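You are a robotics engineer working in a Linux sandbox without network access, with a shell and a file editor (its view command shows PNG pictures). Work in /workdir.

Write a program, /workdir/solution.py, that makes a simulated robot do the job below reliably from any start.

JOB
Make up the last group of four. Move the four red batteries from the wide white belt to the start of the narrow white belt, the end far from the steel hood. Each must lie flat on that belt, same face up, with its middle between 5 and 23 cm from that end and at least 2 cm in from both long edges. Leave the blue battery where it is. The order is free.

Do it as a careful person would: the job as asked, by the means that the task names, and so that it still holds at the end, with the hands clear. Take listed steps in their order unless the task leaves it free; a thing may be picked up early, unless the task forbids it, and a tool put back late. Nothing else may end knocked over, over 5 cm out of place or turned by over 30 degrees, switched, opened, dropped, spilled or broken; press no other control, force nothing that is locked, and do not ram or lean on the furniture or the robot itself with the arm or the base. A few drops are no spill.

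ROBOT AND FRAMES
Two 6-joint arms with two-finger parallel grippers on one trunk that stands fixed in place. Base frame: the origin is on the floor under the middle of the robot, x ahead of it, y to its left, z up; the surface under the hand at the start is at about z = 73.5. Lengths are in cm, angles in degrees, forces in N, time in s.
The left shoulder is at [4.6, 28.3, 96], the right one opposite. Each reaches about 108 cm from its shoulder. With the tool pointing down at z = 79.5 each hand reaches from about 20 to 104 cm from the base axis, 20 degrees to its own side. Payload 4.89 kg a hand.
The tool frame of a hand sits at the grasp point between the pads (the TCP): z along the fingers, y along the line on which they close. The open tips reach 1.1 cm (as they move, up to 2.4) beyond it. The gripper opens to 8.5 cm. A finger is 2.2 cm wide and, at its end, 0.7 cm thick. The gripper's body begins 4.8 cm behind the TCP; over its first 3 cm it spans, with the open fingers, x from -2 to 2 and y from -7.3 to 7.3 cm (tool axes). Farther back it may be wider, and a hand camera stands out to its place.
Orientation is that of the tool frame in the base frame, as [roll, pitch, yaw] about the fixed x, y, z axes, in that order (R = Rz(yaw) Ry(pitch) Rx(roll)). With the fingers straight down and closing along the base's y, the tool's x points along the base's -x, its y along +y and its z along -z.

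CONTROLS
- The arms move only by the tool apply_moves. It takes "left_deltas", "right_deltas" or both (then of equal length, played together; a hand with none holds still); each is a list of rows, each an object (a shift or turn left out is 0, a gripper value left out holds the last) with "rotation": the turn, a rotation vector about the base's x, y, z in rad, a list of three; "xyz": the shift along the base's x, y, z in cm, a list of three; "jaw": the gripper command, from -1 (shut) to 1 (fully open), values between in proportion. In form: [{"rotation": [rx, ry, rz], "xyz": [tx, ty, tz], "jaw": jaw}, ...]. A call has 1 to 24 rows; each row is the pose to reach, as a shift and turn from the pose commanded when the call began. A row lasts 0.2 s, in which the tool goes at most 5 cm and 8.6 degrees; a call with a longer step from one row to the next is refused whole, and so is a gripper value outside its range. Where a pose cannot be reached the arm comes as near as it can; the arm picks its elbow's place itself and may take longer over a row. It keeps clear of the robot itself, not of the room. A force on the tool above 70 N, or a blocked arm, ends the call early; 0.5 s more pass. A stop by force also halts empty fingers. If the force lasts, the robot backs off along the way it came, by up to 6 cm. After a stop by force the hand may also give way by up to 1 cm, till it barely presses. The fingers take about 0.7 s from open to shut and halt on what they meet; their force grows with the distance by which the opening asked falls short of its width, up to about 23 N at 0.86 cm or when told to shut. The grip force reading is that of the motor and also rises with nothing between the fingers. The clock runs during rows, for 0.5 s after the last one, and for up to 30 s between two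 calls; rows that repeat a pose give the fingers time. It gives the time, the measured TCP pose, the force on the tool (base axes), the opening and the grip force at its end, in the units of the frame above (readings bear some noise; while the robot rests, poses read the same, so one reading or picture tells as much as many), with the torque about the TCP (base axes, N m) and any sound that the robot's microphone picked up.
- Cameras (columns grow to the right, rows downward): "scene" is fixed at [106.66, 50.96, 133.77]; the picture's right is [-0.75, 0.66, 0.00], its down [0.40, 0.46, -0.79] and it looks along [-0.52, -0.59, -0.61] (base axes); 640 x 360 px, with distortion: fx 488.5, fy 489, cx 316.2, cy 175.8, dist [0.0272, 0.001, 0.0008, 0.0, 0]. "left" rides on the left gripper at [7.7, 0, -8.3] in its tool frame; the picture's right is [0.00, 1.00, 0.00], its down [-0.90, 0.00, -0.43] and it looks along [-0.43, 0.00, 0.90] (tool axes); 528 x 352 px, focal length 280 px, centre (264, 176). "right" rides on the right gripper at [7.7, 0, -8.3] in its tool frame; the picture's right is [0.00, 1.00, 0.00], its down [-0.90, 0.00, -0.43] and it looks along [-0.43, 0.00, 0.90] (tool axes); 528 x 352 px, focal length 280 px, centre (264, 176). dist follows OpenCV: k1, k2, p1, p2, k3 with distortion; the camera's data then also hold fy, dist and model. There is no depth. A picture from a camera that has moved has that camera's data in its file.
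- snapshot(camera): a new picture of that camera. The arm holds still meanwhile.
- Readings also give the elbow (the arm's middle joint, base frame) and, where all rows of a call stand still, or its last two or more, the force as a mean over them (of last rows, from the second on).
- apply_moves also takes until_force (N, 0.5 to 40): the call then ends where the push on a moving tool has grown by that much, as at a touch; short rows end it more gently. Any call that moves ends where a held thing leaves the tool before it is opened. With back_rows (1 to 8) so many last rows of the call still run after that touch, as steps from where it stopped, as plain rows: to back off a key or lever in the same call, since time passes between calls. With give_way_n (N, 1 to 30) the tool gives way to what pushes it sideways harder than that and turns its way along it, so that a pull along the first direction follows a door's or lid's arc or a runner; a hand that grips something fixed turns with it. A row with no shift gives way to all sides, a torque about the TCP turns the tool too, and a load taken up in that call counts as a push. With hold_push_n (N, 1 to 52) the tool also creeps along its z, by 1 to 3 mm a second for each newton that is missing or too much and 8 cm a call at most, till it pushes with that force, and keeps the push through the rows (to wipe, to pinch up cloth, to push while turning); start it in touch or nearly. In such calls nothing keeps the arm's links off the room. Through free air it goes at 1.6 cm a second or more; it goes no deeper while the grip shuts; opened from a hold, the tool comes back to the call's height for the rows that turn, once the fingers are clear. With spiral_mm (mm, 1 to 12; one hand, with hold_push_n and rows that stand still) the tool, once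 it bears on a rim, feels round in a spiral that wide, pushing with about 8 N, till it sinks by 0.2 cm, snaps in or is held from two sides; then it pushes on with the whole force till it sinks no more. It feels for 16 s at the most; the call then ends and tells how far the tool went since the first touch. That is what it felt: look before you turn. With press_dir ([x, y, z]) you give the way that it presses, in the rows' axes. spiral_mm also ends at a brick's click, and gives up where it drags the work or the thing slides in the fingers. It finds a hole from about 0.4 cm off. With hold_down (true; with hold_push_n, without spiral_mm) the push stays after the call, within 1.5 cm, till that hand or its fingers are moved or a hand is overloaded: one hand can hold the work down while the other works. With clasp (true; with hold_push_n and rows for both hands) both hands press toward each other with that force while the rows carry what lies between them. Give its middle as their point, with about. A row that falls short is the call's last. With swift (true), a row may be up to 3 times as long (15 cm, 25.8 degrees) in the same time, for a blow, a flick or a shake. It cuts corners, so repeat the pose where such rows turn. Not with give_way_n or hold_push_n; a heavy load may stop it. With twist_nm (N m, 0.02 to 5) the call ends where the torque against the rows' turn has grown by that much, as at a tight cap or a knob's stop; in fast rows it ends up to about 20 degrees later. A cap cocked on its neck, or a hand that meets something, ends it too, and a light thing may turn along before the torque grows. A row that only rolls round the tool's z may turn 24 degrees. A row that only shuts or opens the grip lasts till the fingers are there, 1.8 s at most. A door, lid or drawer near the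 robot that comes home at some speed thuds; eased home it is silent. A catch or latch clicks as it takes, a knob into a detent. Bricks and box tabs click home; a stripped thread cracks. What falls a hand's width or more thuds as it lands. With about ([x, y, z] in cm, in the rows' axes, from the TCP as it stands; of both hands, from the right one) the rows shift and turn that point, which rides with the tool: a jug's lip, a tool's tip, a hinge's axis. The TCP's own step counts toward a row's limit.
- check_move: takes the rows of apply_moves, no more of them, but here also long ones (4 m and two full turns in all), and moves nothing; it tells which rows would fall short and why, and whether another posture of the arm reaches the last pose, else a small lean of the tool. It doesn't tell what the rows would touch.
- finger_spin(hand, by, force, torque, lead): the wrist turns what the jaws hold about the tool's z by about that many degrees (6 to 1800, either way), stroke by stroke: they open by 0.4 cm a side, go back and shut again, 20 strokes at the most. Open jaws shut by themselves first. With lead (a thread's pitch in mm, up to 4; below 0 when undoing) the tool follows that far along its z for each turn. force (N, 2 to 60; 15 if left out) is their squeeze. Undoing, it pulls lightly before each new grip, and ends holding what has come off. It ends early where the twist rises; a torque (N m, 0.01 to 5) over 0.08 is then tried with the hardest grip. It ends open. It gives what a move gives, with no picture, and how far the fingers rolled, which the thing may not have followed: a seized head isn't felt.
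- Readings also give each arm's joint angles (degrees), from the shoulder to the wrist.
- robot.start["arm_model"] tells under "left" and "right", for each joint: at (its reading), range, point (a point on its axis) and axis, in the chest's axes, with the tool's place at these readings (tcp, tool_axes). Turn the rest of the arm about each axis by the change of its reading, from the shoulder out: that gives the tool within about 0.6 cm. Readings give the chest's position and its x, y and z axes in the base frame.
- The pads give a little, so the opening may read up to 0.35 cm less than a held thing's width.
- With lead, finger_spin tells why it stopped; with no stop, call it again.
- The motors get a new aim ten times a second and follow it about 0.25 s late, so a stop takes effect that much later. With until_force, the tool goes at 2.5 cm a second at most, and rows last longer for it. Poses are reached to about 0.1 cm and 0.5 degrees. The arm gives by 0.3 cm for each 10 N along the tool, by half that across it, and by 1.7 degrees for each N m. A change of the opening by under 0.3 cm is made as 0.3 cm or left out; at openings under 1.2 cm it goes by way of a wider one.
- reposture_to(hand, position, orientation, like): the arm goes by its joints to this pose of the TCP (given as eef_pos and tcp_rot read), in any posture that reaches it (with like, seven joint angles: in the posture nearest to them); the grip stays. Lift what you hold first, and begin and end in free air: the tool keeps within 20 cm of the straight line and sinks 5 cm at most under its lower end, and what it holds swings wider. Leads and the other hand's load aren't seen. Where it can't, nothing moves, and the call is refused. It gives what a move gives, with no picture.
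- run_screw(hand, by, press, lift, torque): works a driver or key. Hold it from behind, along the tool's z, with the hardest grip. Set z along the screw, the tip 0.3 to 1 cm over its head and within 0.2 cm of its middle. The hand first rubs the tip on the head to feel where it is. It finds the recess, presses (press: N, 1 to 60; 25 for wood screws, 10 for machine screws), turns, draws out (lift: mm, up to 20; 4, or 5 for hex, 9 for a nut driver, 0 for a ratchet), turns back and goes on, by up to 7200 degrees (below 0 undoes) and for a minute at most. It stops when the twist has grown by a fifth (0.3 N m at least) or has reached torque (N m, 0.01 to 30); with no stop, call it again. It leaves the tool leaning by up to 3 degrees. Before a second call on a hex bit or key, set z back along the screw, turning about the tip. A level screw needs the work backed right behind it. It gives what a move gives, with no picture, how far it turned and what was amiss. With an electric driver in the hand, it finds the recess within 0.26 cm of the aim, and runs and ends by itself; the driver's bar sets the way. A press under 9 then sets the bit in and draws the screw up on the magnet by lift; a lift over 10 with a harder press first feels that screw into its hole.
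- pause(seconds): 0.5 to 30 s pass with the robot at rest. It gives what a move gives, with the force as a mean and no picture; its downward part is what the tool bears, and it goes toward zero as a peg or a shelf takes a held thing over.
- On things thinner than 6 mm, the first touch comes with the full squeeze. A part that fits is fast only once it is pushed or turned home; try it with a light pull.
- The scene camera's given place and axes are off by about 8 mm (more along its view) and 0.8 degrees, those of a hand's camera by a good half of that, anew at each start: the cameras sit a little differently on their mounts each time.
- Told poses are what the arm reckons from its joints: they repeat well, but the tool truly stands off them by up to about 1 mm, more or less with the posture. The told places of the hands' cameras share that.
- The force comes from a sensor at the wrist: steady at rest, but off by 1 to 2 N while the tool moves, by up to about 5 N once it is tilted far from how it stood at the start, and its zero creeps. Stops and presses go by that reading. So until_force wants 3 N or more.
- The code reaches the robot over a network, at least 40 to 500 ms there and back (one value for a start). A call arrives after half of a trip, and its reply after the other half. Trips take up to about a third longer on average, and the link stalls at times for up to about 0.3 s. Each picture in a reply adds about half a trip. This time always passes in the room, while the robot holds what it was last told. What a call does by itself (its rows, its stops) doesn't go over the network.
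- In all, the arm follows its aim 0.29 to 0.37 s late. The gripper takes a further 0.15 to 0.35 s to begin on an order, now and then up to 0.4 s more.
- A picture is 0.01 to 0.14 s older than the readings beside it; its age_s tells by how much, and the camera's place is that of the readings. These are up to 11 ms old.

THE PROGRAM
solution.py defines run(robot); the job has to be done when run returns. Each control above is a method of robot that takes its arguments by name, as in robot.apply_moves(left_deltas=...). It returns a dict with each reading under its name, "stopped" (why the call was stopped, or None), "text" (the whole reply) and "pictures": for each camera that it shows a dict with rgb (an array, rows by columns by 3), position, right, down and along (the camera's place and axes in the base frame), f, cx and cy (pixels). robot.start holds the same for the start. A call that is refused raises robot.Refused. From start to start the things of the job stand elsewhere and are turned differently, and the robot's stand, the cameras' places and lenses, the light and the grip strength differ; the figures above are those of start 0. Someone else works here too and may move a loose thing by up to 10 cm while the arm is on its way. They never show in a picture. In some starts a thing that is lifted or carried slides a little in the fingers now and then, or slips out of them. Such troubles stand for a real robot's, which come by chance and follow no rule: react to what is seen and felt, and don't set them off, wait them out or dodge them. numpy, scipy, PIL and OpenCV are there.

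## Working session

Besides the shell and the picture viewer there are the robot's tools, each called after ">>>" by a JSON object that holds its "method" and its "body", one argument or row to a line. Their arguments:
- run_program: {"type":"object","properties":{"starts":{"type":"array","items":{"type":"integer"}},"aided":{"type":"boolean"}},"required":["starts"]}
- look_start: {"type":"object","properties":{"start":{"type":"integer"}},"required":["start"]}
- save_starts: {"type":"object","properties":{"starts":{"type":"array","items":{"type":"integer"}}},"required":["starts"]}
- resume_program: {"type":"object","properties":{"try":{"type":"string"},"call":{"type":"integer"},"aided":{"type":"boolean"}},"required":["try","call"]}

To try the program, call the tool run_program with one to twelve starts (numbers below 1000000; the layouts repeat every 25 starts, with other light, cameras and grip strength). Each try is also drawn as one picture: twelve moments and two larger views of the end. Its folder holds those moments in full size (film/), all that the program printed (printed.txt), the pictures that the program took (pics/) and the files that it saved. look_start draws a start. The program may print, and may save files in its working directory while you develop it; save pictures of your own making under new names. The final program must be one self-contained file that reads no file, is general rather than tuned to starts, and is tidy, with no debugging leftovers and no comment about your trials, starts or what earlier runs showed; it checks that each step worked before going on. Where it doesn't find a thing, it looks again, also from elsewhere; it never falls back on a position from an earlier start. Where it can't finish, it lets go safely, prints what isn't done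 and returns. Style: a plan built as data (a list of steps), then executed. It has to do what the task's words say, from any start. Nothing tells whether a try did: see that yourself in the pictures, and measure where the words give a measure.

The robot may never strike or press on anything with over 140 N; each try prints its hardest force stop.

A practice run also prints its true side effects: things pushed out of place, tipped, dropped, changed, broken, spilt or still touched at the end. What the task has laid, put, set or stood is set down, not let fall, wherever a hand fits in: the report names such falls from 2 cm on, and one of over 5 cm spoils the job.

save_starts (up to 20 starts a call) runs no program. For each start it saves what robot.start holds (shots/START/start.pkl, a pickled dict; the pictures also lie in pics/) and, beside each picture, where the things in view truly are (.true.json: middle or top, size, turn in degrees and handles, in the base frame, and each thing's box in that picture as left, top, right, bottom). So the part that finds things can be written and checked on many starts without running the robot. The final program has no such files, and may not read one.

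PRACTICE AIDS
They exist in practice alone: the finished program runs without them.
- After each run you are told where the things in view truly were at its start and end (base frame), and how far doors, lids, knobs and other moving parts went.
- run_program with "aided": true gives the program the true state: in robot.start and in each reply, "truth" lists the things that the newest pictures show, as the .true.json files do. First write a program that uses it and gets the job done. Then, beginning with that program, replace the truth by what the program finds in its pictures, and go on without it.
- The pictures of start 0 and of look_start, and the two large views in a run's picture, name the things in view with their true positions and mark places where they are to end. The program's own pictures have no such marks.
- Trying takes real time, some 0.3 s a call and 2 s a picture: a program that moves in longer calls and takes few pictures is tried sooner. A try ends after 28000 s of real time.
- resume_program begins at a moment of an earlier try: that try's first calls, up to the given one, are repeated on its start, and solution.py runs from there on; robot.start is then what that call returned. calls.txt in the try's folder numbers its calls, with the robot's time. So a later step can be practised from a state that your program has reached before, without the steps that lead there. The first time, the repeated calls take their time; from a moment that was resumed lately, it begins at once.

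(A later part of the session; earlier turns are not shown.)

View /workdir/tmp/m2.png

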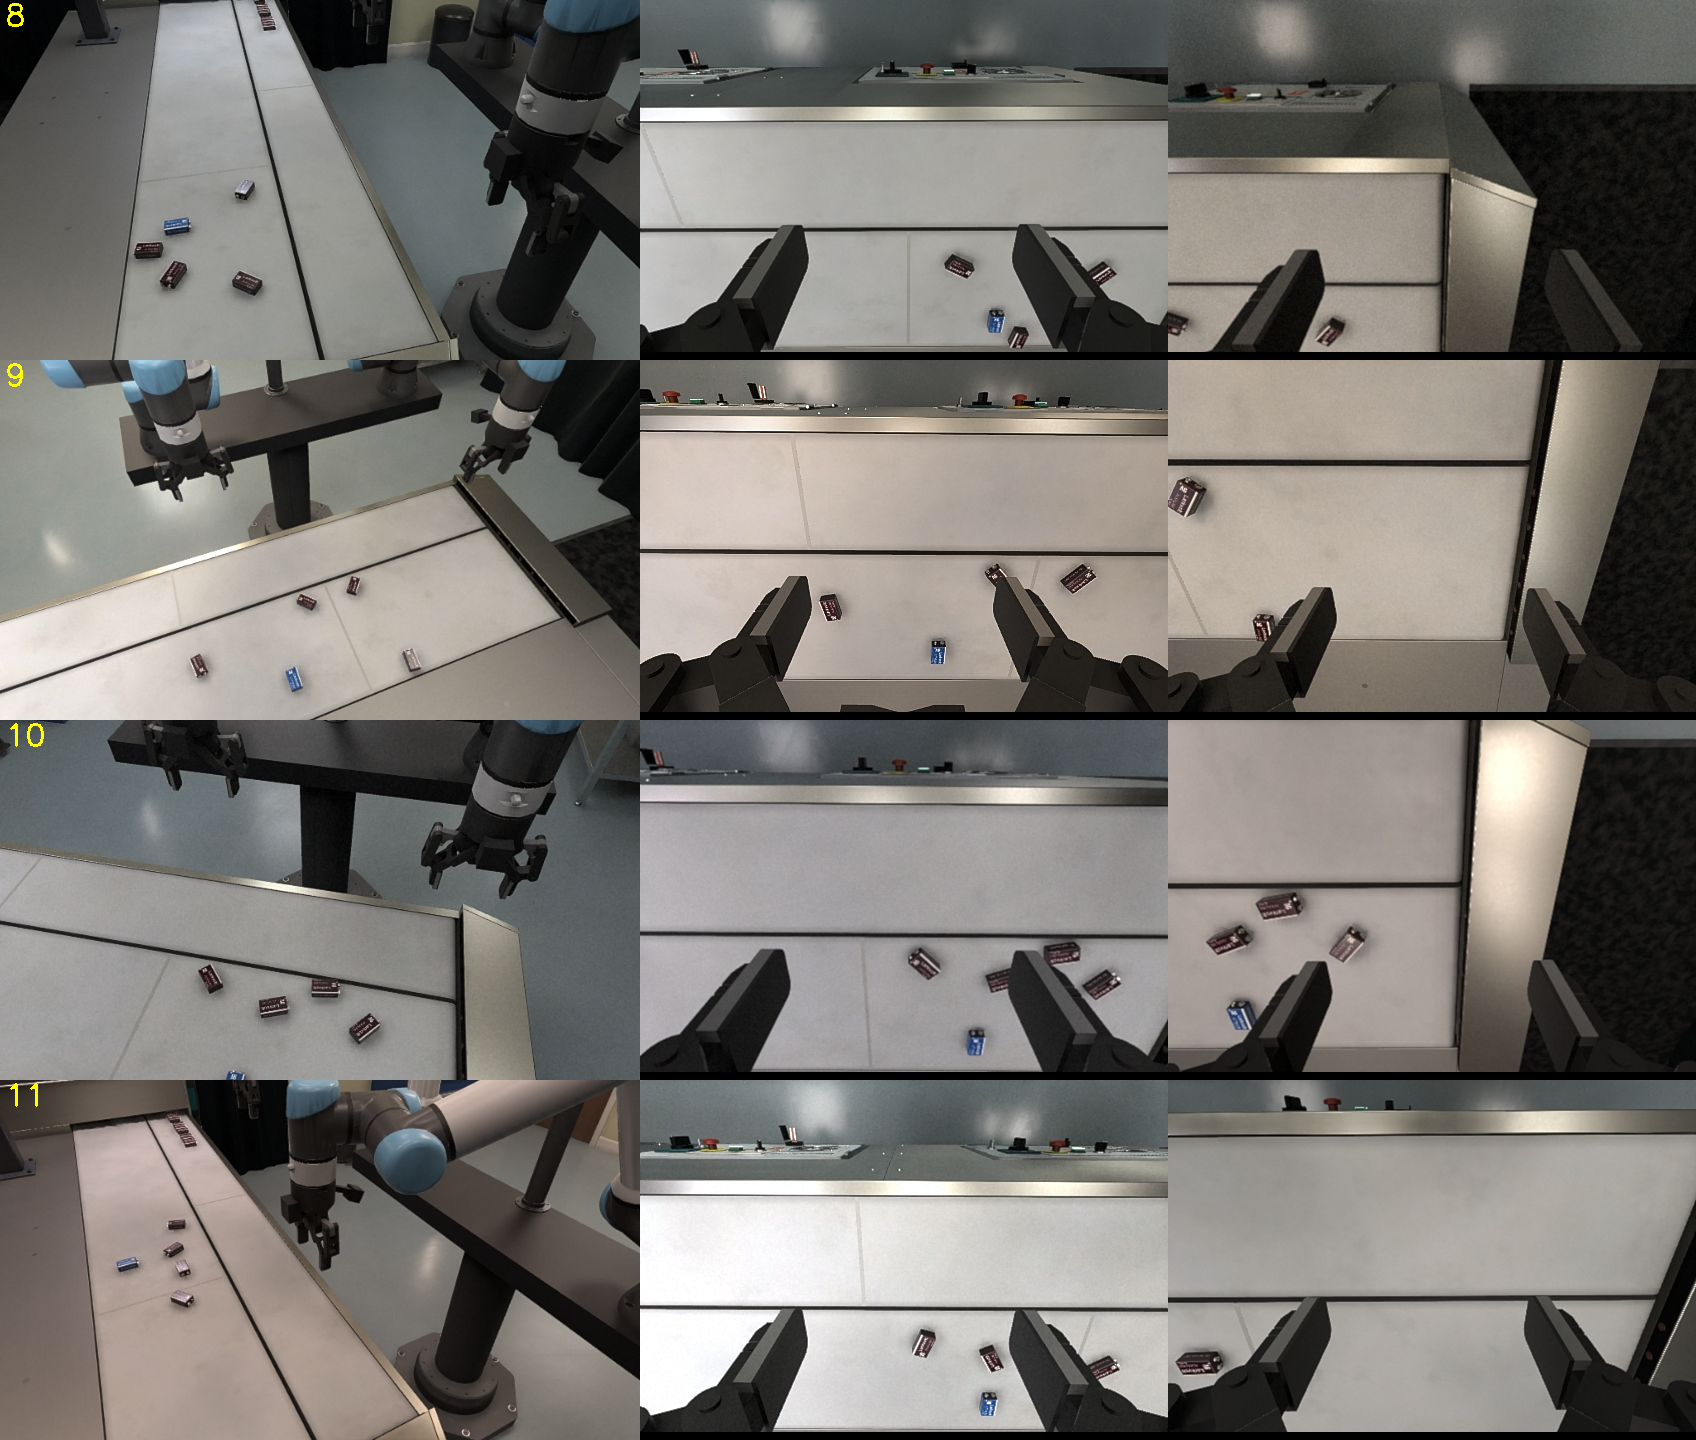

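```bash
cd /workdir; cat > kin.py <<'E'
import numpy as np, cv2
from scipy.spatial.transform import Rotation as Rot
DOWN=np.diag([-1.,1,-1])
def rotv(v): return cv2.Rodrigues(np.asarray(v,float))[0]
def axes(yaw,lean): return rotv([0,0,np.radians(yaw)])@rotv([0,np.radians(lean),0])@DOWN
class Kin:
    def __init__(s,start,side):
        m=start['arm_model'][side]; C=np.array(start['chest axes']).T; c=np.array(start['chest position'])
        s.idx=[i for i,a in enumerate(m['axis']) if np.linalg.norm(a)>.5]
        s.q0=np.radians(m['at'])[s.idx]; s.rng=np.radians(m['range'])[s.idx]
        s.pt=np.array(m['point'])[s.idx]@C.T+c; s.ax=np.array(m['axis'])[s.idx]@C.T
        s.ax/=np.linalg.norm(s.ax,axis=1)[:,None]
        s.tcp=C@m['tcp']+c; s.R=C@np.array(m['tool_axes']).T
    def fk(s,q):
        R=np.eye(3);t=np.zeros(3);P=[];A=[]
        for p,a,d in zip(s.pt,s.ax,q-s.q0):
            P.append(R@p+t);A.append(R@a); r=rotv(a*d); t=t+R@(p-r@p); R=R@r
        x=R@s.tcp+t; A=np.array(A); s.P=P
        return x,R@s.R,np.vstack([np.cross(A,x-np.array(P)).T,30*A.T])
    def ik(s,q,x,R,n=25):
        for _ in range(n):
            p,Q,J=s.fk(q); e=np.r_[x-p,30*cv2.Rodrigues(R@Q.T)[0].ravel()]
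            if np.linalg.norm(e)<.02: return q,True
            d=J.T@np.linalg.solve(J@J.T+.5*np.eye(6),e); q=q+d*min(1,.4/abs(d).max()); q[2]=max(q[2],.03)
        return q,False
E
cat > reach.py <<'E'
import pickle,json,glob,numpy as np
from kin import *
for i in range(25):
    s=pickle.load(open(f'shots/{i}/start.pkl','rb'))
    K={h:Kin(s,h) for h in('left','right')}
    T={}
    for f in glob.glob(f'shots/{i}/pics/*.true.json'):
        for t in json.load(open(f))['things']:
            if t['name']=='block battery': T[tuple(t['centre'])]=t
    for t in T.values():
        c=np.array(t['centre']); out=[]
        h='left' if c[1]>0 else 'right'; k=K[h]; d=c[:2]-k.pt[0][:2]; r=np.linalg.norm(d); hd=np.degrees(np.arctan2(d[1],d[0]))
        if r<89: continue
        for kind,a in(('W',t['yaw']+90),('L',t['yaw'])):
            a=(a-hd+90)%180-90+hd
            best=None
            for lean in range(0,61,5):
                R=axes(a,-lean); x=c-R[:,2]*1.6
                q,ok=k.ik(k.q0.copy(),x,R,60)
                if ok and np.degrees(q[2])>15: best=(lean,round(np.degrees(q[2])),round(k.P[3][2]));break
            out.append((kind,round(a-hd),best))
        print(i,c[:2],h,'r %.1f'%r,out)
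for i in range(12):
    s=pickle.load(open(f'shots/{i}/start.pkl','rb'))
    for h in('left','right'):
        p=s['pictures'][h]; R=Rot.from_euler('xyz',s[h+'_tcp_rot'],degrees=True).as_matrix()
        print(i,h,np.round(R.T@(p['position']-s[h+'_eef_pos']),2),np.round(R.T@p['along'],3),p['f'],p['cx'],p['cy'],p.get('dist'),s['chest position'])
E
python3 reach.py
```

```text
1 [93.4 10.7] left r 92.8 [('W', 79, (15, 17, 99)), ('L', -11, (5, 25, 99))]
2 [92.5  5. ] left r 94.1 [('W', 67, (15, 17, 98)), ('L', -23, (10, 29, 98))]
2 [85.6  1.8] left r 89.2 [('W', -58, (0, 33, 100)), ('L', 32, (0, 33, 100))]
3 [103.7  20.9] left r 99.9 [('W', 10, (20, 16, 95)), ('L', -80, None)]
3 [105.5 -19.5] right r 102.0 [('W', 31, (35, 24, 91)), ('L', -59, None)]
4 [103.   14.5] left r 100.8 [('W', -42, (35, 22, 92)), ('L', 48, (45, 17, 87))]
4 [94.  1.] left r 97.1 [('W', -7, (15, 25, 97)), ('L', 83, None)]
4 [97.5  7.3] left r 97.9 [('W', 5, (15, 19, 97)), ('L', -85, None)]
5 [ 92.6 -18.6] right r 89.7 [('W', 9, (0, 31, 100)), ('L', -81, (0, 31, 100))]
6 [102.1   9.1] left r 101.6 [('W', 3, (25, 18, 94)), ('L', -87, None)]
6 [91.8 -5.4] right r 93.3 [('W', -29, (5, 20, 99)), ('L', 61, (10, 21, 99))]
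7 [97.   0.2] left r 100.1 [('W', -11, (25, 28, 94)), ('L', 79, None)]
8 [96.7 17.2] left r 94.0 [('W', 76, (30, 16, 95)), ('L', -14, (5, 16, 99))]
8 [101.3  10.2] left r 100.5 [('W', 9, (25, 25, 94)), ('L', -81, None)]
9 [96.6 -0.7] right r 99.6 [('W', -31, (25, 22, 94)), ('L', 59, (50, 18, 89))]
12 [90.5 -4.9] right r 92.3 [('W', -32, (5, 27, 99)), ('L', 58, (5, 22, 100))]
13 [94.2 11.8] left r 93.2 [('W', 67, (10, 19, 99)), ('L', -23, (5, 22, 99))]
13 [101.6  15.7] left r 99.1 [('W', 66, None), ('L', -24, (20, 19, 96))]
14 [92.1 -1.1] right r 95.3 [('W', -74, None), ('L', 16, (10, 22, 98))]
15 [98.5 10.5] left r 97.7 [('W', 45, (25, 24, 94)), ('L', -45, (20, 16, 97))]
15 [102.7 -16.6] right r 100.0 [('W', -52, (45, 18, 87)), ('L', 38, (30, 25, 93))]
15 [ 98.6 -44.6] right r 92.7 [('W', -80, (15, 17, 99)), ('L', 10, (5, 26, 99))]
16 [97.4 21.9] left r 93.6 [('W', -89, None), ('L', 1, (5, 20, 99))]
17 [88.1  6.1] left r 89.6 [('W', -83, (0, 31, 100)), ('L', 7, (0, 31, 100))]
17 [97.4 26. ] left r 92.8 [('W', 63, (5, 16, 100)), ('L', -27, (5, 24, 99))]
18 [ 95.9 -24.3] right r 91.6 [('W', -44, (0, 18, 100)), ('L', 46, (0, 18, 100))]
19 [90.5  5.9] left r 91.9 [('W', 80, (5, 19, 100)), ('L', -10, (5, 31, 99))]
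21 [96.   9.6] left r 95.6 [('W', -21, (10, 19, 98)), ('L', 69, (30, 15, 95))]
22 [91.4  5.9] left r 92.7 [('W', -52, (5, 20, 100)), ('L', 38, (5, 23, 99))]
22 [ 95.  -45.3] right r 89.1 [('W', 21, (0, 34, 100)), ('L', -69, (0, 34, 100))]
23 [96.6 14.8] left r 94.6 [('W', 59, (15, 20, 98)), ('L', -31, (10, 24, 98))]
23 [ 95.3 -32.9] right r 89.8 [('W', 23, (0, 30, 100)), ('L', -67, (0, 30, 100))]
24 [96.9  7.3] left r 97.3 [('W', 40, (20, 23, 96)), ('L', -50, (25, 24, 96))]
0 left [ 7.69  0.09 -8.26] [-0.431  0.001  0.902] 279.8 264.0 176.0 None [-0.01, 0.01, 96.0]
0 right [ 7.73  0.03 -8.29] [-0.43  -0.001  0.903] 279.8 264.0 176.0 None [-0.01, 0.01, 96.0]
1 left [ 7.66 -0.03 -8.28] [-0.432 -0.001  0.902] 279.8 264.0 176.0 None [-0.02, 0.0, 96.01]
1 right [ 7.64 -0.   -8.32] [-0.432 -0.001  0.902] 279.8 264.0 176.0 None [-0.02, 0.0, 96.01]
2 left [ 7.68  0.06 -8.31] [-0.43  -0.001  0.903] 279.8 264.0 176.0 None [-0.01, 0.01, 96.0]
2 right [ 7.7   0.07 -8.3 ] [-0.43  -0.001  0.903] 279.8 264.0 176.0 None [-0.01, 0.01, 96.0]
3 left [ 7.64  0.01 -8.26] [-0.431  0.     0.902] 279.8 264.0 176.0 None [0.0, -0.01, 96.0]
3 right [ 7.65  0.01 -8.29] [-0.432  0.001  0.902] 279.8 264.0 176.0 None [0.0, -0.01, 96.0]
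4 left [ 7.58  0.08 -8.13] [-0.431 -0.     0.902] 279.8 264.0 176.0 None [0.0, 0.01, 96.0]
4 right [ 7.7   0.05 -8.3 ] [-0.431 -0.     0.902] 279.8 264.0 176.0 None [0.0, 0.01, 96.0]
5 left [ 7.74 -0.   -8.31] [-0.428 -0.001  0.904] 279.8 264.0 176.0 None [-0.01, -0.01, 96.02]
5 right [ 7.72 -0.   -8.3 ] [-0.429 -0.001  0.903] 279.8 264.0 176.0 None [-0.01, -0.01, 96.02]
6 left [ 7.71 -0.07 -8.28] [-0.431 -0.001  0.902] 279.8 264.0 176.0 None [-0.01, -0.0, 96.02]
6 right [ 7.71 -0.04 -8.28] [-0.432 -0.001  0.902] 279.8 264.0 176.0 None [-0.01, -0.0, 96.02]
7 left [ 7.61  0.03 -8.25] [-0.43  -0.001  0.903] 279.8 264.0 176.0 None [0.0, 0.0, 96.0]
7 right [ 7.65  0.06 -8.3 ] [-0.43  -0.001  0.903] 279.8 264.0 176.0 None [0.0, 0.0, 96.0]
8 left [ 7.78 -0.   -8.27] [-0.432  0.001  0.902] 279.8 264.0 176.0 None [-0.0, 0.01, 96.0]
8 right [ 7.73 -0.05 -8.3 ] [-0.432  0.001  0.902] 279.8 264.0 176.0 None [-0.0, 0.01, 96.0]
9 left [ 7.75  0.06 -8.28] [-0.43  -0.001  0.903] 279.8 264.0 176.0 None [-0.01, -0.02, 95.99]
9 right [ 7.74 -0.03 -8.31] [-0.43  -0.001  0.903] 279.8 264.0 176.0 None [-0.01, -0.02, 95.99]
10 left [ 7.68 -0.06 -8.3 ] [-0.429  0.001  0.903] 279.8 264.0 176.0 None [0.0, 0.01, 96.02]
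10 right [ 7.66 -0.04 -8.29] [-0.43   0.     0.903] 279.8 264.0 176.0 None [0.0, 0.01, 96.02]
11 left [ 7.7  -0.09 -8.29] [-0.43   0.     0.903] 279.8 264.0 176.0 None [0.01, -0.01, 95.99]
11 right [ 7.7  -0.05 -8.29] [-0.43   0.     0.903] 279.8 264.0 176.0 None [0.01, -0.01, 95.99]
```

```bash
cd /workdir; cat > solution.py <<'E'
import numpy as np, cv2
from scipy.spatial.transform import Rotation as Rot
DOWN=np.diag([-1.,1,-1])
def rotv(v): return cv2.Rodrigues(np.asarray(v,float))[0]
def axes(yaw,lean): return rotv([0,0,np.radians(yaw)])@rotv([0,np.radians(lean),0])@DOWN
def run(robot):
    S={'r':robot.start}
    def go(h,x,R,jaw=None,**kw):
        r=S['r']; p=np.array(r[h+'_eef_pos']); Q=Rot.from_euler('xyz',r[h+'_tcp_rot'],degrees=True).as_matrix()
        w=Rot.from_matrix(R@Q.T).as_rotvec(); d=np.array(x)-p
        n=int(max(1,np.ceil(np.linalg.norm(d)/3),np.ceil(np.linalg.norm(w)/.14)))
        rows=[dict(xyz=list(d*k/n),rotation=list(w*k/n)) for k in range(1,n+1)]
        if jaw is not None:
            for q in rows:q['jaw']=jaw
        S['r']=r=robot.apply_moves(**{h+'_deltas':rows},**kw)
        print('go',h,np.round(x,2),r[h+'_eef_pos'],r[h+'_tcp_rot'],r[h+'_wrist_force'],r[h+'_finger_gap'],r['stopped'],list(r['pictures']),r['time'])
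        return r
    def jaw(h,j):
        S['r']=r=robot.apply_moves(**{h+'_deltas':[dict(jaw=j)]})
        print('jaw',j,r[h+'_finger_gap'],r[h+'_grip_force'],r[h+'_wrist_force'],r['time'])
    r=go('left',[78,15,108],DOWN); print(r['text']); print(r.keys())
    go('right',[78,-32,108],DOWN)
    r=robot.snapshot(camera='left'); print(r['text']); print(r.keys()); T=r['truth']; print(T)
    robot.snapshot(camera='right')
    print(robot.check_move(left_deltas=[dict(xyz=[40,0,-30])]))
    for j in (1,.3,-.3,-1):
        go('left',[61,20,77],DOWN); jaw('left',j)
        go('left',[61,20,73],DOWN,until_force=4)
    go('left',[61,20,85],DOWN,jaw=1)
    b=max((t for t in T if t['name']=='block battery'),key=lambda t:t['centre'][1])
    c=np.array(b['centre']); yaw=(b['yaw']+90+90)%180-90; R=axes(yaw,0)
    for z in (90,83,79):
        go('left',[c[0],c[1],z],R); robot.snapshot(camera='left')
    go('left',[c[0],c[1],76.2],R,jaw=.3); jaw('left',-1); robot.snapshot(camera='left')
    go('left',[c[0],c[1],79.2],R); robot.snapshot(camera='left')
    go('left',[61,20,79.2],DOWN); robot.snapshot(camera='left')
    r=go('left',[61,20,75.5],DOWN,until_force=3); print(r['text'])
    jaw('left',.2); go('left',[61,20,85],DOWN,jaw=1); robot.snapshot(camera='left')
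    go('right',[64,-95,90],DOWN); robot.snapshot(camera='right')
E
```

```text
(no output)
```

>>> {"method": "run_program", "body": {
  "starts": [0],
  "aided": true
}}

```text
start 0: the program ran to its end; ended at 54 s after 37 calls; force stops 0; side effects: none; picture: runs/003_start0/film.png
truly, at the start (base frame, cm): block battery middle [85.1, 11.3, 74.4], turned -133.0 degrees; outfeed belt start top [60.9, 20.0, 73.5], turned -90.0 degrees; block battery middle [85.9, -15.7, 74.4], turned 100.0 degrees; block battery middle [78.6, -0.8, 74.4], turned -72.0 degrees; block battery middle [74.2, -7.7, 74.4], turned -171.0 degrees; lithium battery middle [97.1, -14.0, 74.4], turned -90.0 degrees
truly, at the end (base frame, cm): block battery middle [61.0, 19.9, 74.4], turned -90.0 degrees; outfeed belt start top [60.9, 20.0, 73.5], turned -90.0 degrees; block battery middle [85.9, -15.7, 74.4], turned 100.0 degrees; block battery middle [78.6, -0.8, 74.4], turned -72.0 degrees; block battery middle [74.2, -7.7, 74.4], turned -171.0 degrees; block battery middle [58.8, -102.0, 74.4], turned -90.0 degrees; block battery middle [58.5, -104.8, 74.4], turned -89.0 degrees; block battery middle [58.6, -107.6, 74.4], turned -89.0 degrees; block battery middle [58.6, -110.4, 74.4], turned -89.0 degrees; block battery middle [58.3, -117.6, 74.4], turned -90.0 degrees; block battery middle [58.5, -120.4, 74.4], turned -90.0 degrees; block battery middle [58.3, -123.2, 74.4], turned -90.0 degrees; block battery middle [58.4, -126.0, 74.4], turned -90.0 degrees; block battery middle [58.5, -133.2, 74.4], turned -91.0 degrees; block battery middle [58.5, -136.0, 74.4], turned -91.0 degrees
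9.9, 0.2, -180.0] [0.2, -0.2, 0.3] 2.93 None [] 21.7
jaw -1 0.0 16.1 [0.1, -0.1, -0.1] 23.4
go left [61 20 73] [61.01, 19.99, 75.91] [-179.9, 0.1, -180.0] [0.0, 0.0, 1.9] 0.0 stopped in row 1 (left hand): the force on the tool changed by as much as was asked; the commanded pose now lies on the row's line, as far along as the tool got [] 25.0
go left [61 20 85] [60.95, 20.0, 84.99] [179.9, 0.1, 180.0] [-0.3, 0.0, -0.3] 8.47 None [] 26.6
go left [85.1 11.3 90. ] [85.12, 11.3, 90.0] [180.0, -0.2, 136.8] [-0.3, -0.4, 0.5] 8.47 None [] 29.3
go left [85.1 11.3 83. ] [85.09, 11.33, 82.97] [179.9, -0.1, 136.9] [0.1, 0.1, 0.4] 8.47 None [] 31.1
go left [85.1 11.3 79. ] [85.12, 11.31, 79.05] [179.9, -0.1, 136.9] [-0.2, -0.2, 0.7] 8.47 None [] 32.8
go left [85.1 11.3 76.2] [85.1, 11.22, 76.18] [180.0, 0.3, 137.5] [0.1, 0.1, 0.4] 5.6 None [] 34.8
jaw -1 2.6 22.2 [0.1, 0.2, 0.9] 37.1
go left [85.1 11.3 79.2] [85.13, 11.34, 79.11] [-179.9, -0.3, 137.0] [0.1, -0.2, -0.4] 2.6 None [] 38.6
go left [61.  20.  79.2] [60.94, 20.05, 79.28] [180.0, 0.4, 179.6] [0.4, -0.2, -0.7] 2.6 None [] 41.6
go left [61.  20.  75.5] [61.03, 19.92, 76.18] [-180.0, -0.2, -179.9] [0.4, -0.3, 1.1] 2.6 stopped in row 2 (left hand): the force on the tool changed by as much as was asked; the commanded pose now lies on the row's line, as far along as the tool got [] 44.4
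time: 44.4
left_eef_pos: [61.03, 19.92, 76.18]
left_tcp_rot: [-180.0, -0.2, -179.9]
left_wrist_force: [0.4, -0.3, 1.1]
left_wrist_torque: [0.04, 0.03, 0.01]
left_finger_gap: 2.6
left_grip_force: 22.5
left_joint angles: [8.8, 33.8, 0.0, 108.1, 141.8, 89.9, 8.8]
left_elbow: [29.32, 37.7, 131.29]
right_eef_pos: [78.0, -31.96, 107.97]
right_tcp_rot: [-180.0, 0.0, 180.0]
right_wrist_force: [0.7, 0.2, 0.7]
right_wrist_torque: [-0.04, 0.13, -0.01]
right_finger_gap: 8.51
right_grip_force: 0.1
right_joint angles: [-2.7, 31.6, 0.0, 58.5, 90.0, 90.0, -2.7]
right_elbow: [28.29, -42.28, 132.21]
left joints allow a turn about the tool's z of: [180.0, -160.0]
chest position: [-0.01, 0.01, 96.0]
chest axes: [[1.0, 0.0, 0.0], [0.0, 1.0, 0.0], [0.0, 0.0, 1.0]]
stopped in row 2 (left hand): the force on the tool changed by as much as was asked; the commanded pose now lies on the row's line, as far along as the tool got
jaw 0.2 5.11 0.1 [0.3, -0.2, 0.4] 46.0
go left [61 20 85] [60.97, 20.0, 85.0] [-179.9, 0.1, -179.9] [0.2, 0.3, -0.4] 8.51 None [] 47.5
go right [ 64 -95  90] [64.05, -94.98, 89.97] [179.9, 0.0, 180.0] [0.5, -0.2, 0.3] 8.51 None [] 53.6
```

```bash
cd /workdir; cut -c1-420 runs/003_start0/printed.txt | grep -v '^\(left\|right\|chest\)_\?' | head -24; ls runs/003_start0 runs/003_start0/pics; head -5 runs/003_start0/calls.txt | cut -c1-200
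```

```text
go left [ 78  15 108] [78.0, 15.03, 107.97] [-180.0, 0.0, -180.0] [-0.3, -0.3, 0.0] 8.51 None [] 2.4
time: 2.4
dict_keys(['stopped', 'text', 'time', 'left_eef_pos', 'left_tcp_rot', 'left_wrist_force', 'left_wrist_torque', 'left_finger_gap', 'left_grip_force', 'left_joint angles', 'left_elbow', 'right_eef_pos', 'right_tcp_rot', 'right_wrist_force', 'right_wrist_torque', 'right_finger_gap', 'right_grip_force', 'right_joint angles', 'right_elbow', "left joints allow a turn about the tool's z of", 'chest position', 'chest axes', 
go right [ 78 -32 108] [78.02, -31.95, 107.98] [-180.0, -0.1, 180.0] [0.0, 0.4, 0.1] 8.51 None [] 4.4
taken
dict_keys(['stopped', 'text', 'taken', 'truth', 'pictures'])
[{'name': 'block battery', 'centre': [85.1, 11.3, 74.4], 'size': [2.6, 4.8, 1.7], 'yaw': -133.0, 'tilt': 0, 'foot_top_z': [73.5, 75.2]}, {'name': 'outfeed belt start', 'top': [60.9, 20.0, 73.5], 'size': [18.0, 15.0], 'yaw': -90.0}, {'name': 'block battery', 'centre': [85.9, -15.7, 74.4], 'size': [2.6, 4.8, 1.7], 'yaw': 100.0, 'tilt': 0, 'foot_top_z': [73.5, 75.2]}, {'name': 'block battery', 'centre': [78.6, -0.8, 74.
{'stopped': None, 'text': 'left hand would fall short: row 1 (row 1: joint 3 at its end (1 is at the shoulder); short by 34.9 cm and 0.0 degrees; no clear posture reaches the last pose from here)', 'left hand would fall short': 'row 1 (row 1: joint 3 at its end (1 is at the shoulder); short by 34.9 cm and 0.0 degrees; no clear posture reaches the last pose from here)', 'truth': [{'name': 'block battery', 'centre': [8
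go left [61 20 77] [61.03, 19.99, 77.04] [-179.9, 0.1, -180.0] [-0.1, 0.0, 0.4] 8.51 None [] 8.7
jaw 1 8.51 0.1 [0.1, 0.0, 0.5] 9.8
go left [61 20 73] [61.02, 19.96, 74.62] [-179.9, 0.0, -179.9] [0.6, -0.9, 1.2] 8.51 stopped in row 2 (left hand): the force on the tool changed by as much as was asked; the commanded pose now lies on the row's line, as far along as the tool got [] 12.0
go left [61 20 77] [60.97, 20.04, 76.97] [179.8, -0.2, 180.0] [0.1, 0.2, -0.1] 8.51 None [] 13.0
jaw 0.3 5.53 0.0 [0.0, 0.0, 0.1] 14.7
go left [61 20 73] [61.0, 20.05, 75.53] [179.8, -0.2, 180.0] [-0.2, 0.3, 1.6] 5.53 stopped in row 2 (left hand): the force on the tool changed by as much as was asked; the commanded pose now lies on the row's line, as far along as the tool got [] 16.5
go left [61 20 77] [61.04, 19.98, 76.96] [-179.9, 0.2, -180.0] [0.0, 0.0, -0.5] 5.53 None [] 17.5
jaw -0.3 2.93 0.1 [-0.2, 0.1, -0.7] 19.0
go left [61 20 73] [61.0, 20.0, 75.89] [-179.9, 0.1, -180.0] [-0.2, -0.7, 1.2] 2.93 stopped in row 2 (left hand): the force on the tool changed by as much as was asked; the commanded pose now lies on the row's line, as far along as the tool got [] 20.6
go left [61 20 77] [61.0, 20.0, 76.97] [-179.9, 0.2, -180.0] [0.2, -0.2, 0.3] 2.93 None [] 21.7
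jaw -1 0.0 16.1 [0.1, -0.1, -0.1] 23.4
go left [61 20 73] [61.01, 19.99, 75.91] [-179.9, 0.1, -180.0] [0.0, 0.0, 1.9] 0.0 stopped in row 1 (left hand): the force on the tool changed by as much as was asked; the commanded pose now lies on the row's line, as far along as the tool got [] 25.0
go left [61 20 85] [60.95, 20.0, 84.99] [179.9, 0.1, 180.0] [-0.3, 0.0, -0.3] 8.47 None [] 26.6
go left [85.1 11.3 90. ] [85.12, 11.3, 90.0] [180.0, -0.2, 136.8] [-0.3, -0.4, 0.5] 8.47 None [] 29.3
go left [85.1 11.3 83. ] [85.09, 11.33, 82.97] [179.9, -0.1, 136.9] [0.1, 0.1, 0.4] 8.47 None [] 31.1
go left [85.1 11.3 79. ] [85.12, 11.31, 79.05] [179.9, -0.1, 136.9] [-0.2, -0.2, 0.7] 8.47 None [] 32.8
runs/003_start0:
calls.txt
film
film.png
pics
printed.txt
solution.py

runs/003_start0/pics:
000_left.json
000_left.png
000_right.json
000_right.png
000_scene.json
000_scene.png
003_left.json
003_left.png
004_right.json
004_right.png
025_left.json
025_left.png
027_left.json
027_left.png
029_left.json
029_left.png
033_left.json
033_left.png
035_left.json
035_left.png
038_left.json
038_left.png
043_left.json
043_left.png
046_right.json
046_right.png
1 2.4 s apply_moves
2 4.4 s apply_moves
3 4.7 s snapshot
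4 5.0 s snapshot
5 5.4 s check_move
```

View /workdir/runs/003_start0/film.png

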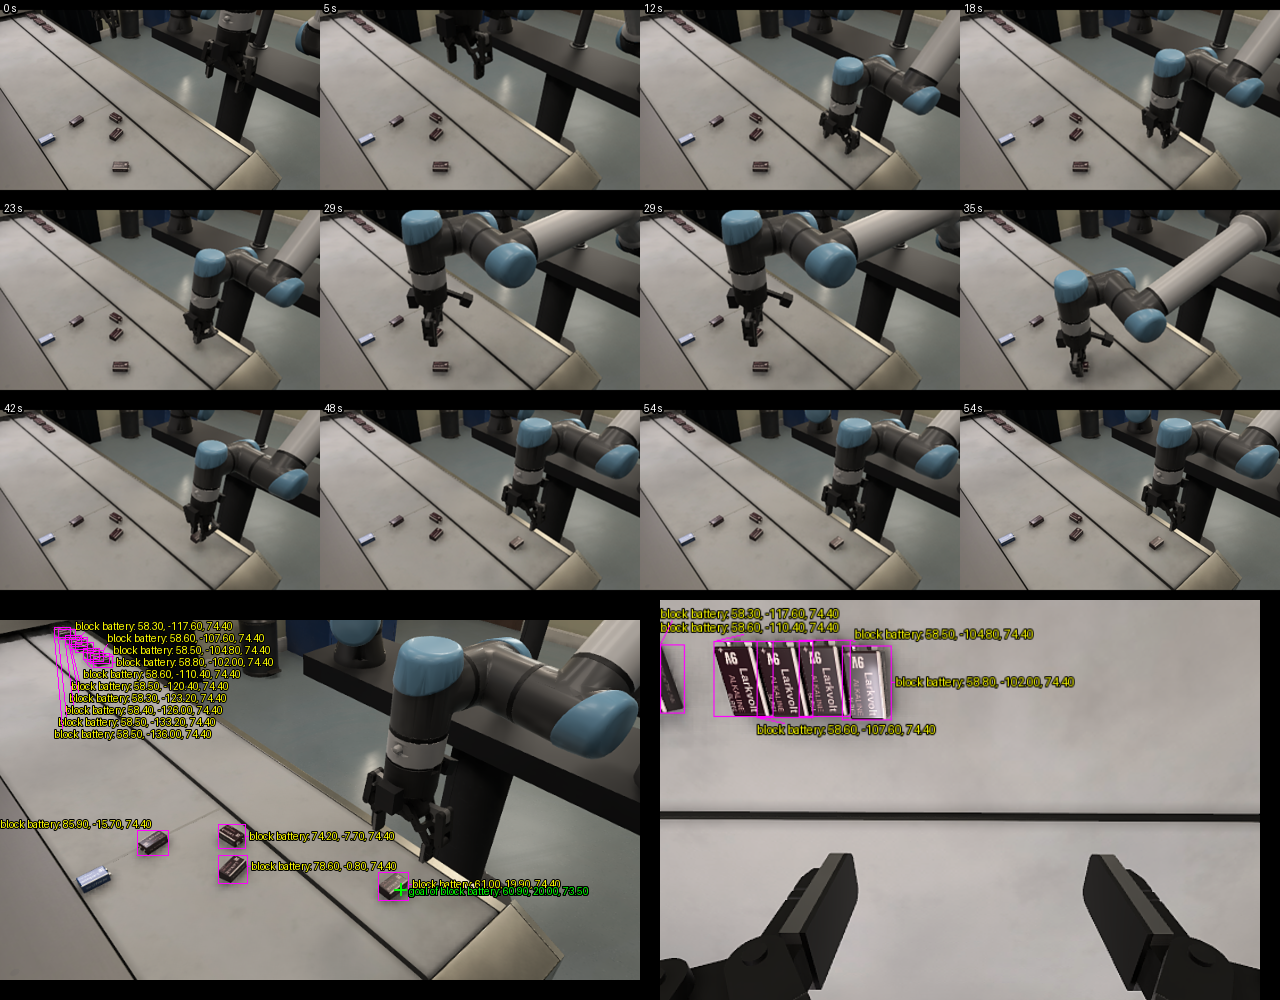

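```bash
cd /workdir; cat > grid.py <<'E'
import sys,cv2,numpy as np
out,cols=sys.argv[1],int(sys.argv[2]); ims=[]
for f in sys.argv[3:]:
    im=cv2.resize(cv2.imread(f),(528,352)); cv2.putText(im,f.split('/')[-1],(5,15),0,.5,(0,0,255),1); ims.append(im)
while len(ims)%cols: ims.append(ims[0]*0)
cv2.imwrite(out,np.vstack([np.hstack(ims[i:i+cols]) for i in range(0,len(ims),cols)]))
E
cd runs/003_start0/pics; python3 /workdir/grid.py /workdir/tmp/g.png 3 003_left.png 004_right.png 025_left.png 027_left.png 029_left.png 035_left.png
```

```text
(no output)
```

View /workdir/tmp/g.png

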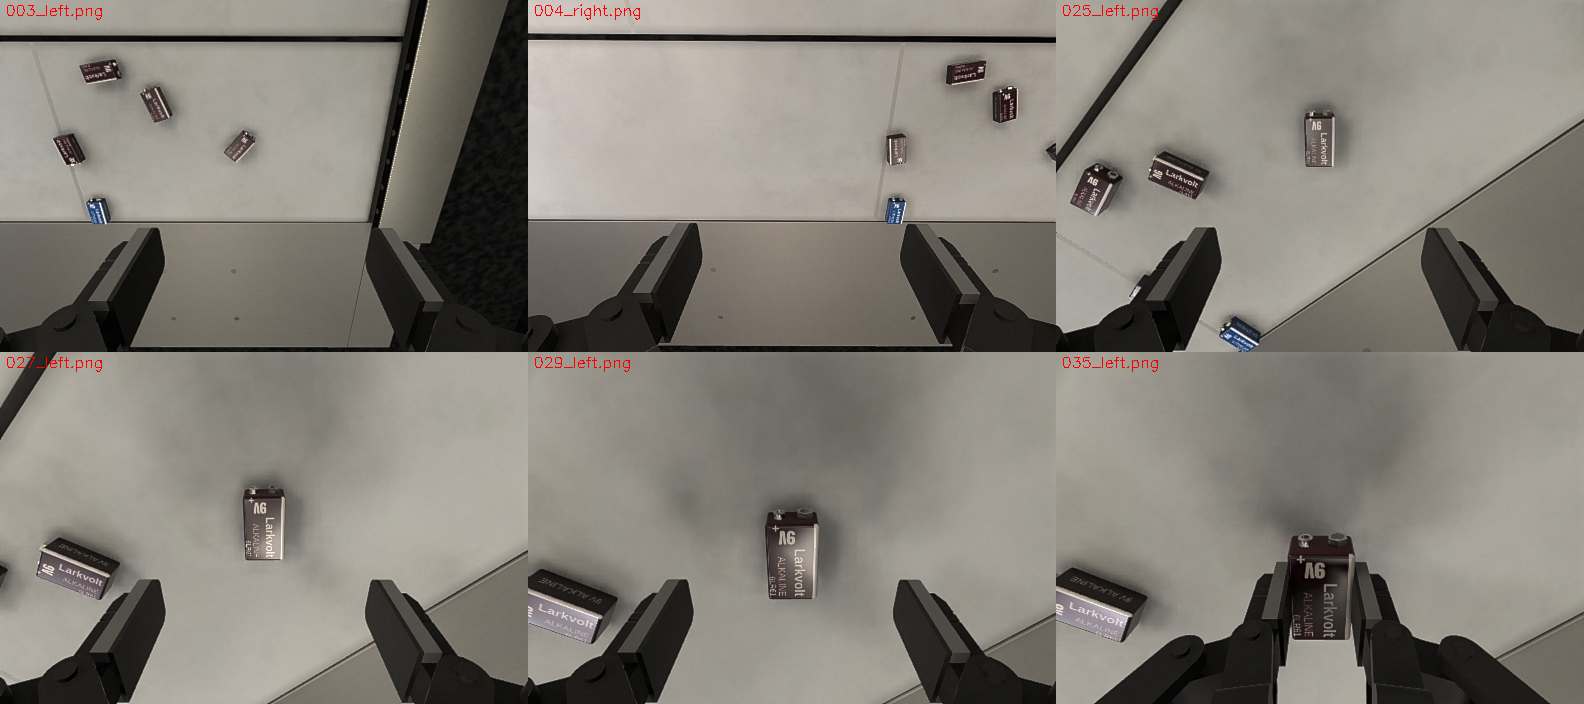

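```bash
cd /workdir; cat > cal.py <<'E'
import pickle,json,os,itertools,numpy as np,cv2,time
from scipy.spatial.transform import Rotation as Rot
from scipy.ndimage import map_coordinates
def grid(c,span,n): return np.array(list(itertools.product(*[np.linspace(a-s,a+s,k) for a,s,k in zip(c,span,n)])))
def outline(inner=4.25,outer=4.95,tip=1.1,hw=1.1):
    P=[];N=[]
    for s in(1,-1):
        for a,b,n,k in(((hw,inner+.1,tip),(hw,outer-.1,tip),(.7,0,.7),6),((hw-.3,inner,tip),(-hw+.3,inner,tip),(0,-1,0),8),((-hw,inner,tip-.3),(-hw,inner,-2),(0,-1,0),10),((hw,outer,tip-.2),(hw,outer,0),(0,1,0),6)):
            P.append(np.linspace(a,b,k)*[1,s,1]);N.append(np.tile(np.array(n)*[1,s,1],(k,1)))
    return np.vstack(P),np.vstack(N)
def proj(p,X):
    d=X-p['position']; z=d@p['along']; return np.stack([p['cx']+p['f']*(d@p['right'])/z,p['cy']+p['f']*(d@p['down'])/z],-1)-.5
def calib(p,tcp,R,**kw):
    P,N=outline(**kw); P=P@R.T+tcp; N=N@R.T
    g=cv2.cvtColor(p['rgb'],cv2.COLOR_RGB2GRAY).astype(np.float32)
    best=np.zeros(3)
    for span,n,d in((1.4,15,.2),(.3,9,.1),(.08,7,.06)):
        im=cv2.GaussianBlur(g,(0,0),d*12)
        G=grid(best,[span]*3,[n]*3)
        o,i=[map_coordinates(im,proj(p,P+k*d*N-G[:,None])[...,::-1].transpose(2,0,1),order=1,mode='nearest') for k in(1,-1)]
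        sc=np.tanh(2*(o-i)/(o+i+20)).mean(1); best=G[sc.argmax()]
    return best,sc.max(),proj(p,P-best)
if __name__=='__main__':
  ims=[];S=[]
  for i in sorted(int(d) for d in os.listdir('shots')):
    s=pickle.load(open(f'shots/{i}/start.pkl','rb'))
    for h in('left','right'):
        p=s['pictures'][h]; R=Rot.from_euler('xyz',s[h+'_tcp_rot'],degrees=True).as_matrix()
        b,sc,uv=calib(p,np.array(s[h+'_eef_pos']),R); S.append((*b,sc))
        if i<8:
            print(i,h,b.round(2),round(sc,2))
            im=cv2.resize(p['rgb'][190:,70:460],None,fx=2,fy=2,interpolation=cv2.INTER_CUBIC)
            for u in uv: cv2.circle(im,tuple(np.round((u-[70,190])*2+.5).astype(int)),1,(255,0,0),-1)
            ims.append(im)
  S=np.array(S);print(S[1::2].mean(0),S[1::2].std(0),abs(S[1::2]).max(0),np.sort(S[:,3]).round(2))
  cv2.imwrite('tmp/g.png',np.vstack([np.hstack(ims[i:i+2]) for i in range(0,8,2)])[:,:,::-1])
E
python3 cal.py
```

```text
0 left [ 0.05 -0.12 -0.3 ] 0.44
0 right [ 0.23 -0.43 -0.04] 0.51
1 left [-0.2   0.32  0.67] 0.47
1 right [ 0.4   0.   -0.37] 0.42
2 left [-0.7   0.05  0.32] 0.45
2 right [-0.1   0.12 -0.92] 0.42
3 left [-0.64  0.37  0.92] 0.34
3 right [ 0.17  0.35 -0.3 ] 0.48
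4 left [-1.   -0.25  1.53] 0.41
4 right [0.03 0.12 0.13] 0.53
5 left [-0.3   0.52  0.63] 0.51
5 right [ 0.55  0.32 -0.52] 0.48
6 left [ 0.28  0.65 -0.92] 0.39
6 right [ 0.35  0.3  -0.52] 0.47
7 left [ 0.04  0.25 -0.17] 0.35
7 right [-0.17  0.   -0.23] 0.49
[ 0.09255208  0.05328125 -0.1084375   0.48714933] [0.30960099 0.26320094 0.50188567 0.06443961] [0.69833333 0.6        1.12       0.6238535 ] [0.34 0.35 0.35 0.36 0.36 0.37 0.38 0.38 0.38 0.39 0.39 0.39 0.39 0.41
 0.41 0.41 0.42 0.42 0.42 0.42 0.42 0.42 0.43 0.43 0.43 0.44 0.44 0.44
 0.45 0.45 0.45 0.45 0.45 0.45 0.45 0.45 0.46 0.46 0.46 0.47 0.47 0.47
 0.47 0.47 0.47 0.47 0.47 0.48 0.48 0.48 0.48 0.49 0.49 0.51 0.51 0.52
 0.53 0.54 0.59 0.6  0.6  0.61 0.61 0.62]
```

View /workdir/tmp/g.png

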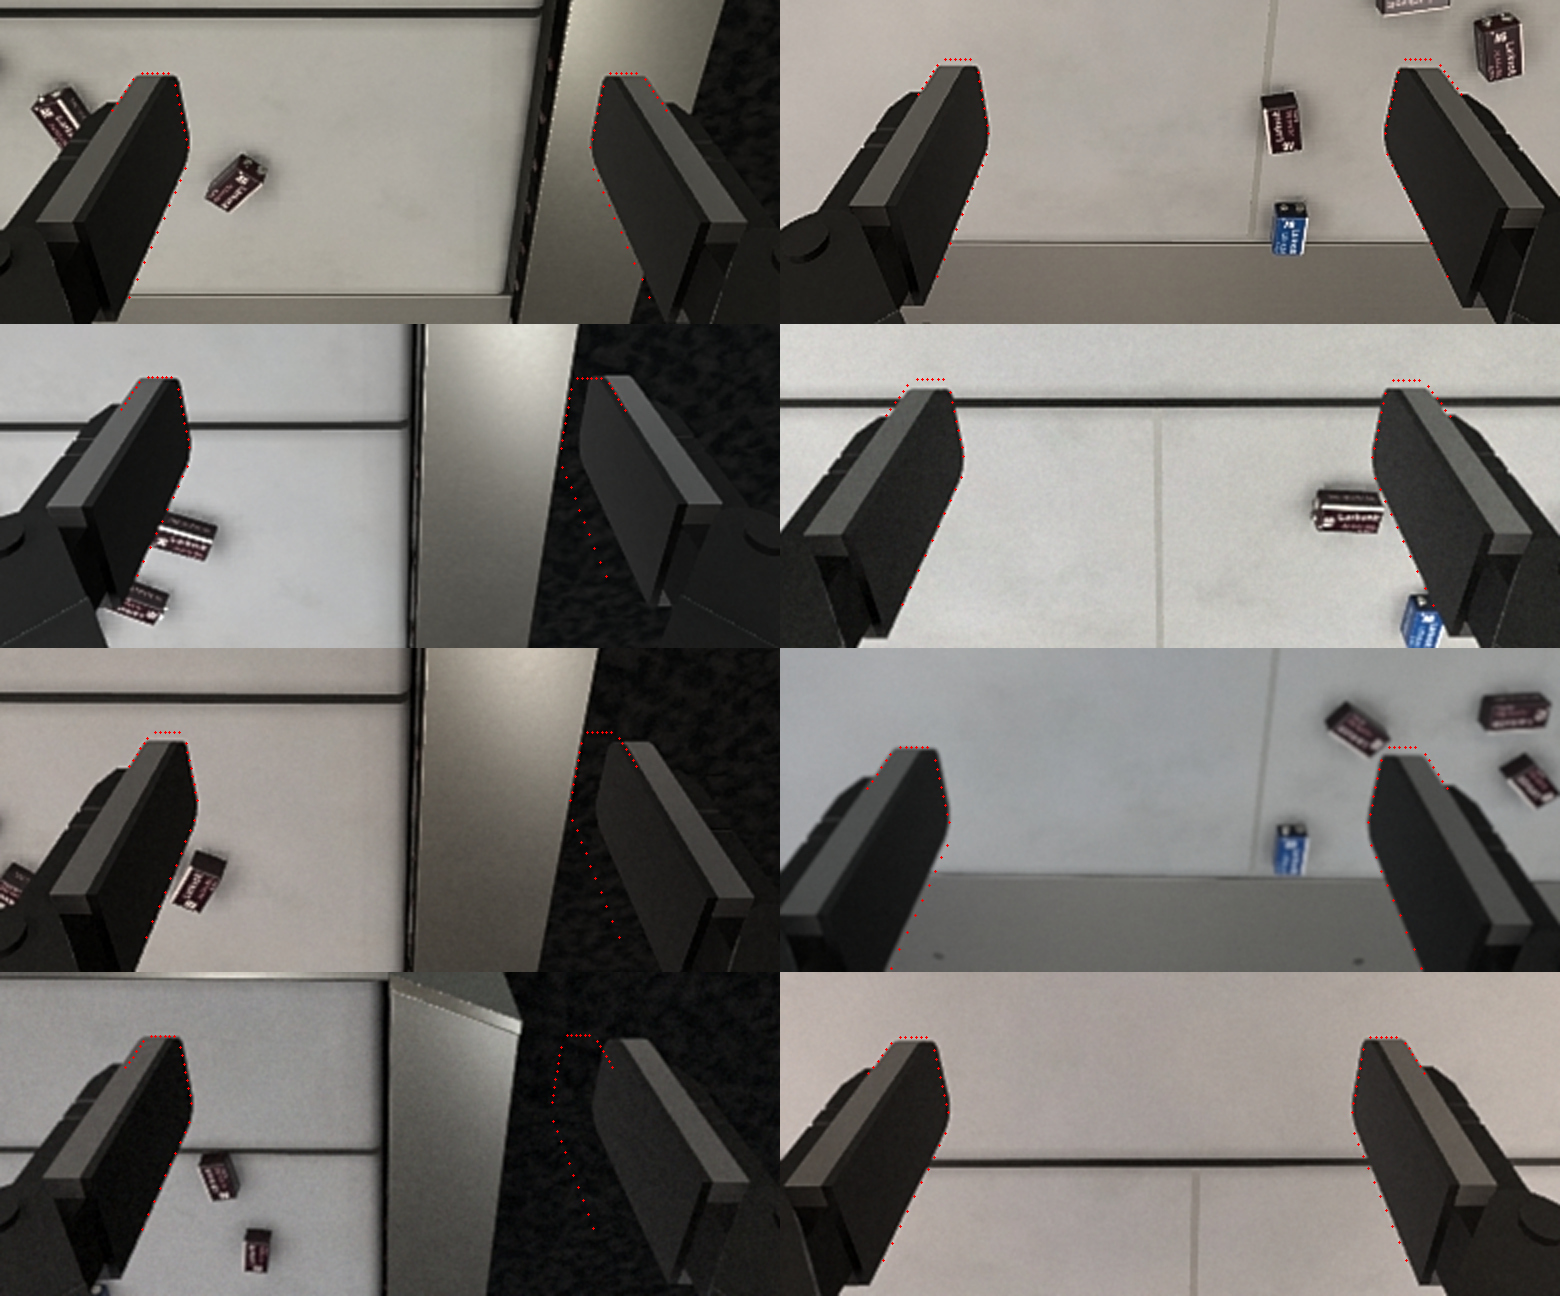

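```bash
cd /workdir; cat > cal2.py <<'E'
from cal import *
from kin import rotv
def calib2(p,tcp,R,**kw):
    P,N=outline(**kw); P=P@R.T; N=N@R.T
    g=cv2.cvtColor(p['rgb'],cv2.COLOR_RGB2GRAY).astype(np.float32)
    best=np.zeros(4); sw=np.cross(p['along'],P+tcp-p['position'])
    for span,n,d in(([1.4]*3+[0],[15]*3+[1],.2),([.3]*3+[.02],[7]*3+[5],.1),([.1]*3+[.008],[7]*3+[5],.05),([.04]*3+[.003],[5]*3+[5],.04)):
        im=cv2.GaussianBlur(g,(0,0),d*12)
        G=grid(best,span,n)
        o,i=[map_coordinates(im,proj(p,tcp+P+k*d*N-G[:,None,:3]-G[:,None,3:]*sw)[...,::-1].transpose(2,0,1),order=1,mode='nearest') for k in(1,-1)]
        sc=(o-i).mean(1)/np.median(g); best=G[sc.argmax()]
    q=dict(p); q['position']=p['position']+best[:3]; r=rotv(p['along']*best[3]); q['right']=r@p['right']; q['down']=r@p['down']
    return best,sc.max(),q
if __name__=='__main__':
  D=[]
  for i in (2,3,4,5,6,7,8,10,11,12,13,14):
    s=pickle.load(open(f'shots/{i}/start.pkl','rb')); h='right'
    D.append((s['pictures'][h],np.array(s[h+'_eef_pos']),Rot.from_euler('xyz',s[h+'_tcp_rot'],degrees=True).as_matrix()))
  for kw in [dict(hw=a,outer=b) for a in(.95,1,1.05,1.1) for b in(4.9,4.95,5.)]:
    r=np.array([(*b,sc) for b,sc,_ in(calib2(*d,**kw) for d in D)]); print(kw,r.mean(0).round(3),r.std(0).round(3))
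E
python3 cal2.py
```

```text
{'hw': 0.95, 'outer': 4.9} [ 0.122  0.112 -0.194 -0.001  0.532] [0.229 0.228 0.48  0.006 0.103]
{'hw': 0.95, 'outer': 4.95} [ 0.125  0.113 -0.194 -0.001  0.534] [0.228 0.229 0.479 0.006 0.097]
{'hw': 0.95, 'outer': 5.0} [ 0.126  0.115 -0.192 -0.     0.541] [0.223 0.226 0.482 0.006 0.092]
{'hw': 1, 'outer': 4.9} [ 0.124  0.113 -0.234 -0.001  0.532] [0.234 0.227 0.478 0.006 0.091]
{'hw': 1, 'outer': 4.95} [ 0.131  0.112 -0.239 -0.001  0.539] [0.228 0.227 0.479 0.007 0.089]
{'hw': 1, 'outer': 5.0} [ 0.129  0.109 -0.234 -0.001  0.559] [0.23  0.23  0.484 0.007 0.092]
{'hw': 1.05, 'outer': 4.9} [ 0.205  0.103 -0.231 -0.002  0.486] [0.235 0.232 0.461 0.007 0.086]
{'hw': 1.05, 'outer': 4.95} [ 0.184  0.1   -0.236 -0.003  0.504] [0.236 0.229 0.475 0.009 0.1  ]
{'hw': 1.05, 'outer': 5.0} [ 0.158  0.104 -0.247 -0.002  0.477] [0.255 0.224 0.481 0.009 0.088]
{'hw': 1.1, 'outer': 4.9} [ 0.222  0.109 -0.232 -0.002  0.483] [0.238 0.224 0.456 0.007 0.095]
{'hw': 1.1, 'outer': 4.95} [ 0.213  0.097 -0.247 -0.003  0.442] [0.244 0.224 0.488 0.01  0.084]
{'hw': 1.1, 'outer': 5.0} [ 0.208  0.098 -0.251 -0.003  0.426] [0.268 0.22  0.492 0.01  0.074]
```

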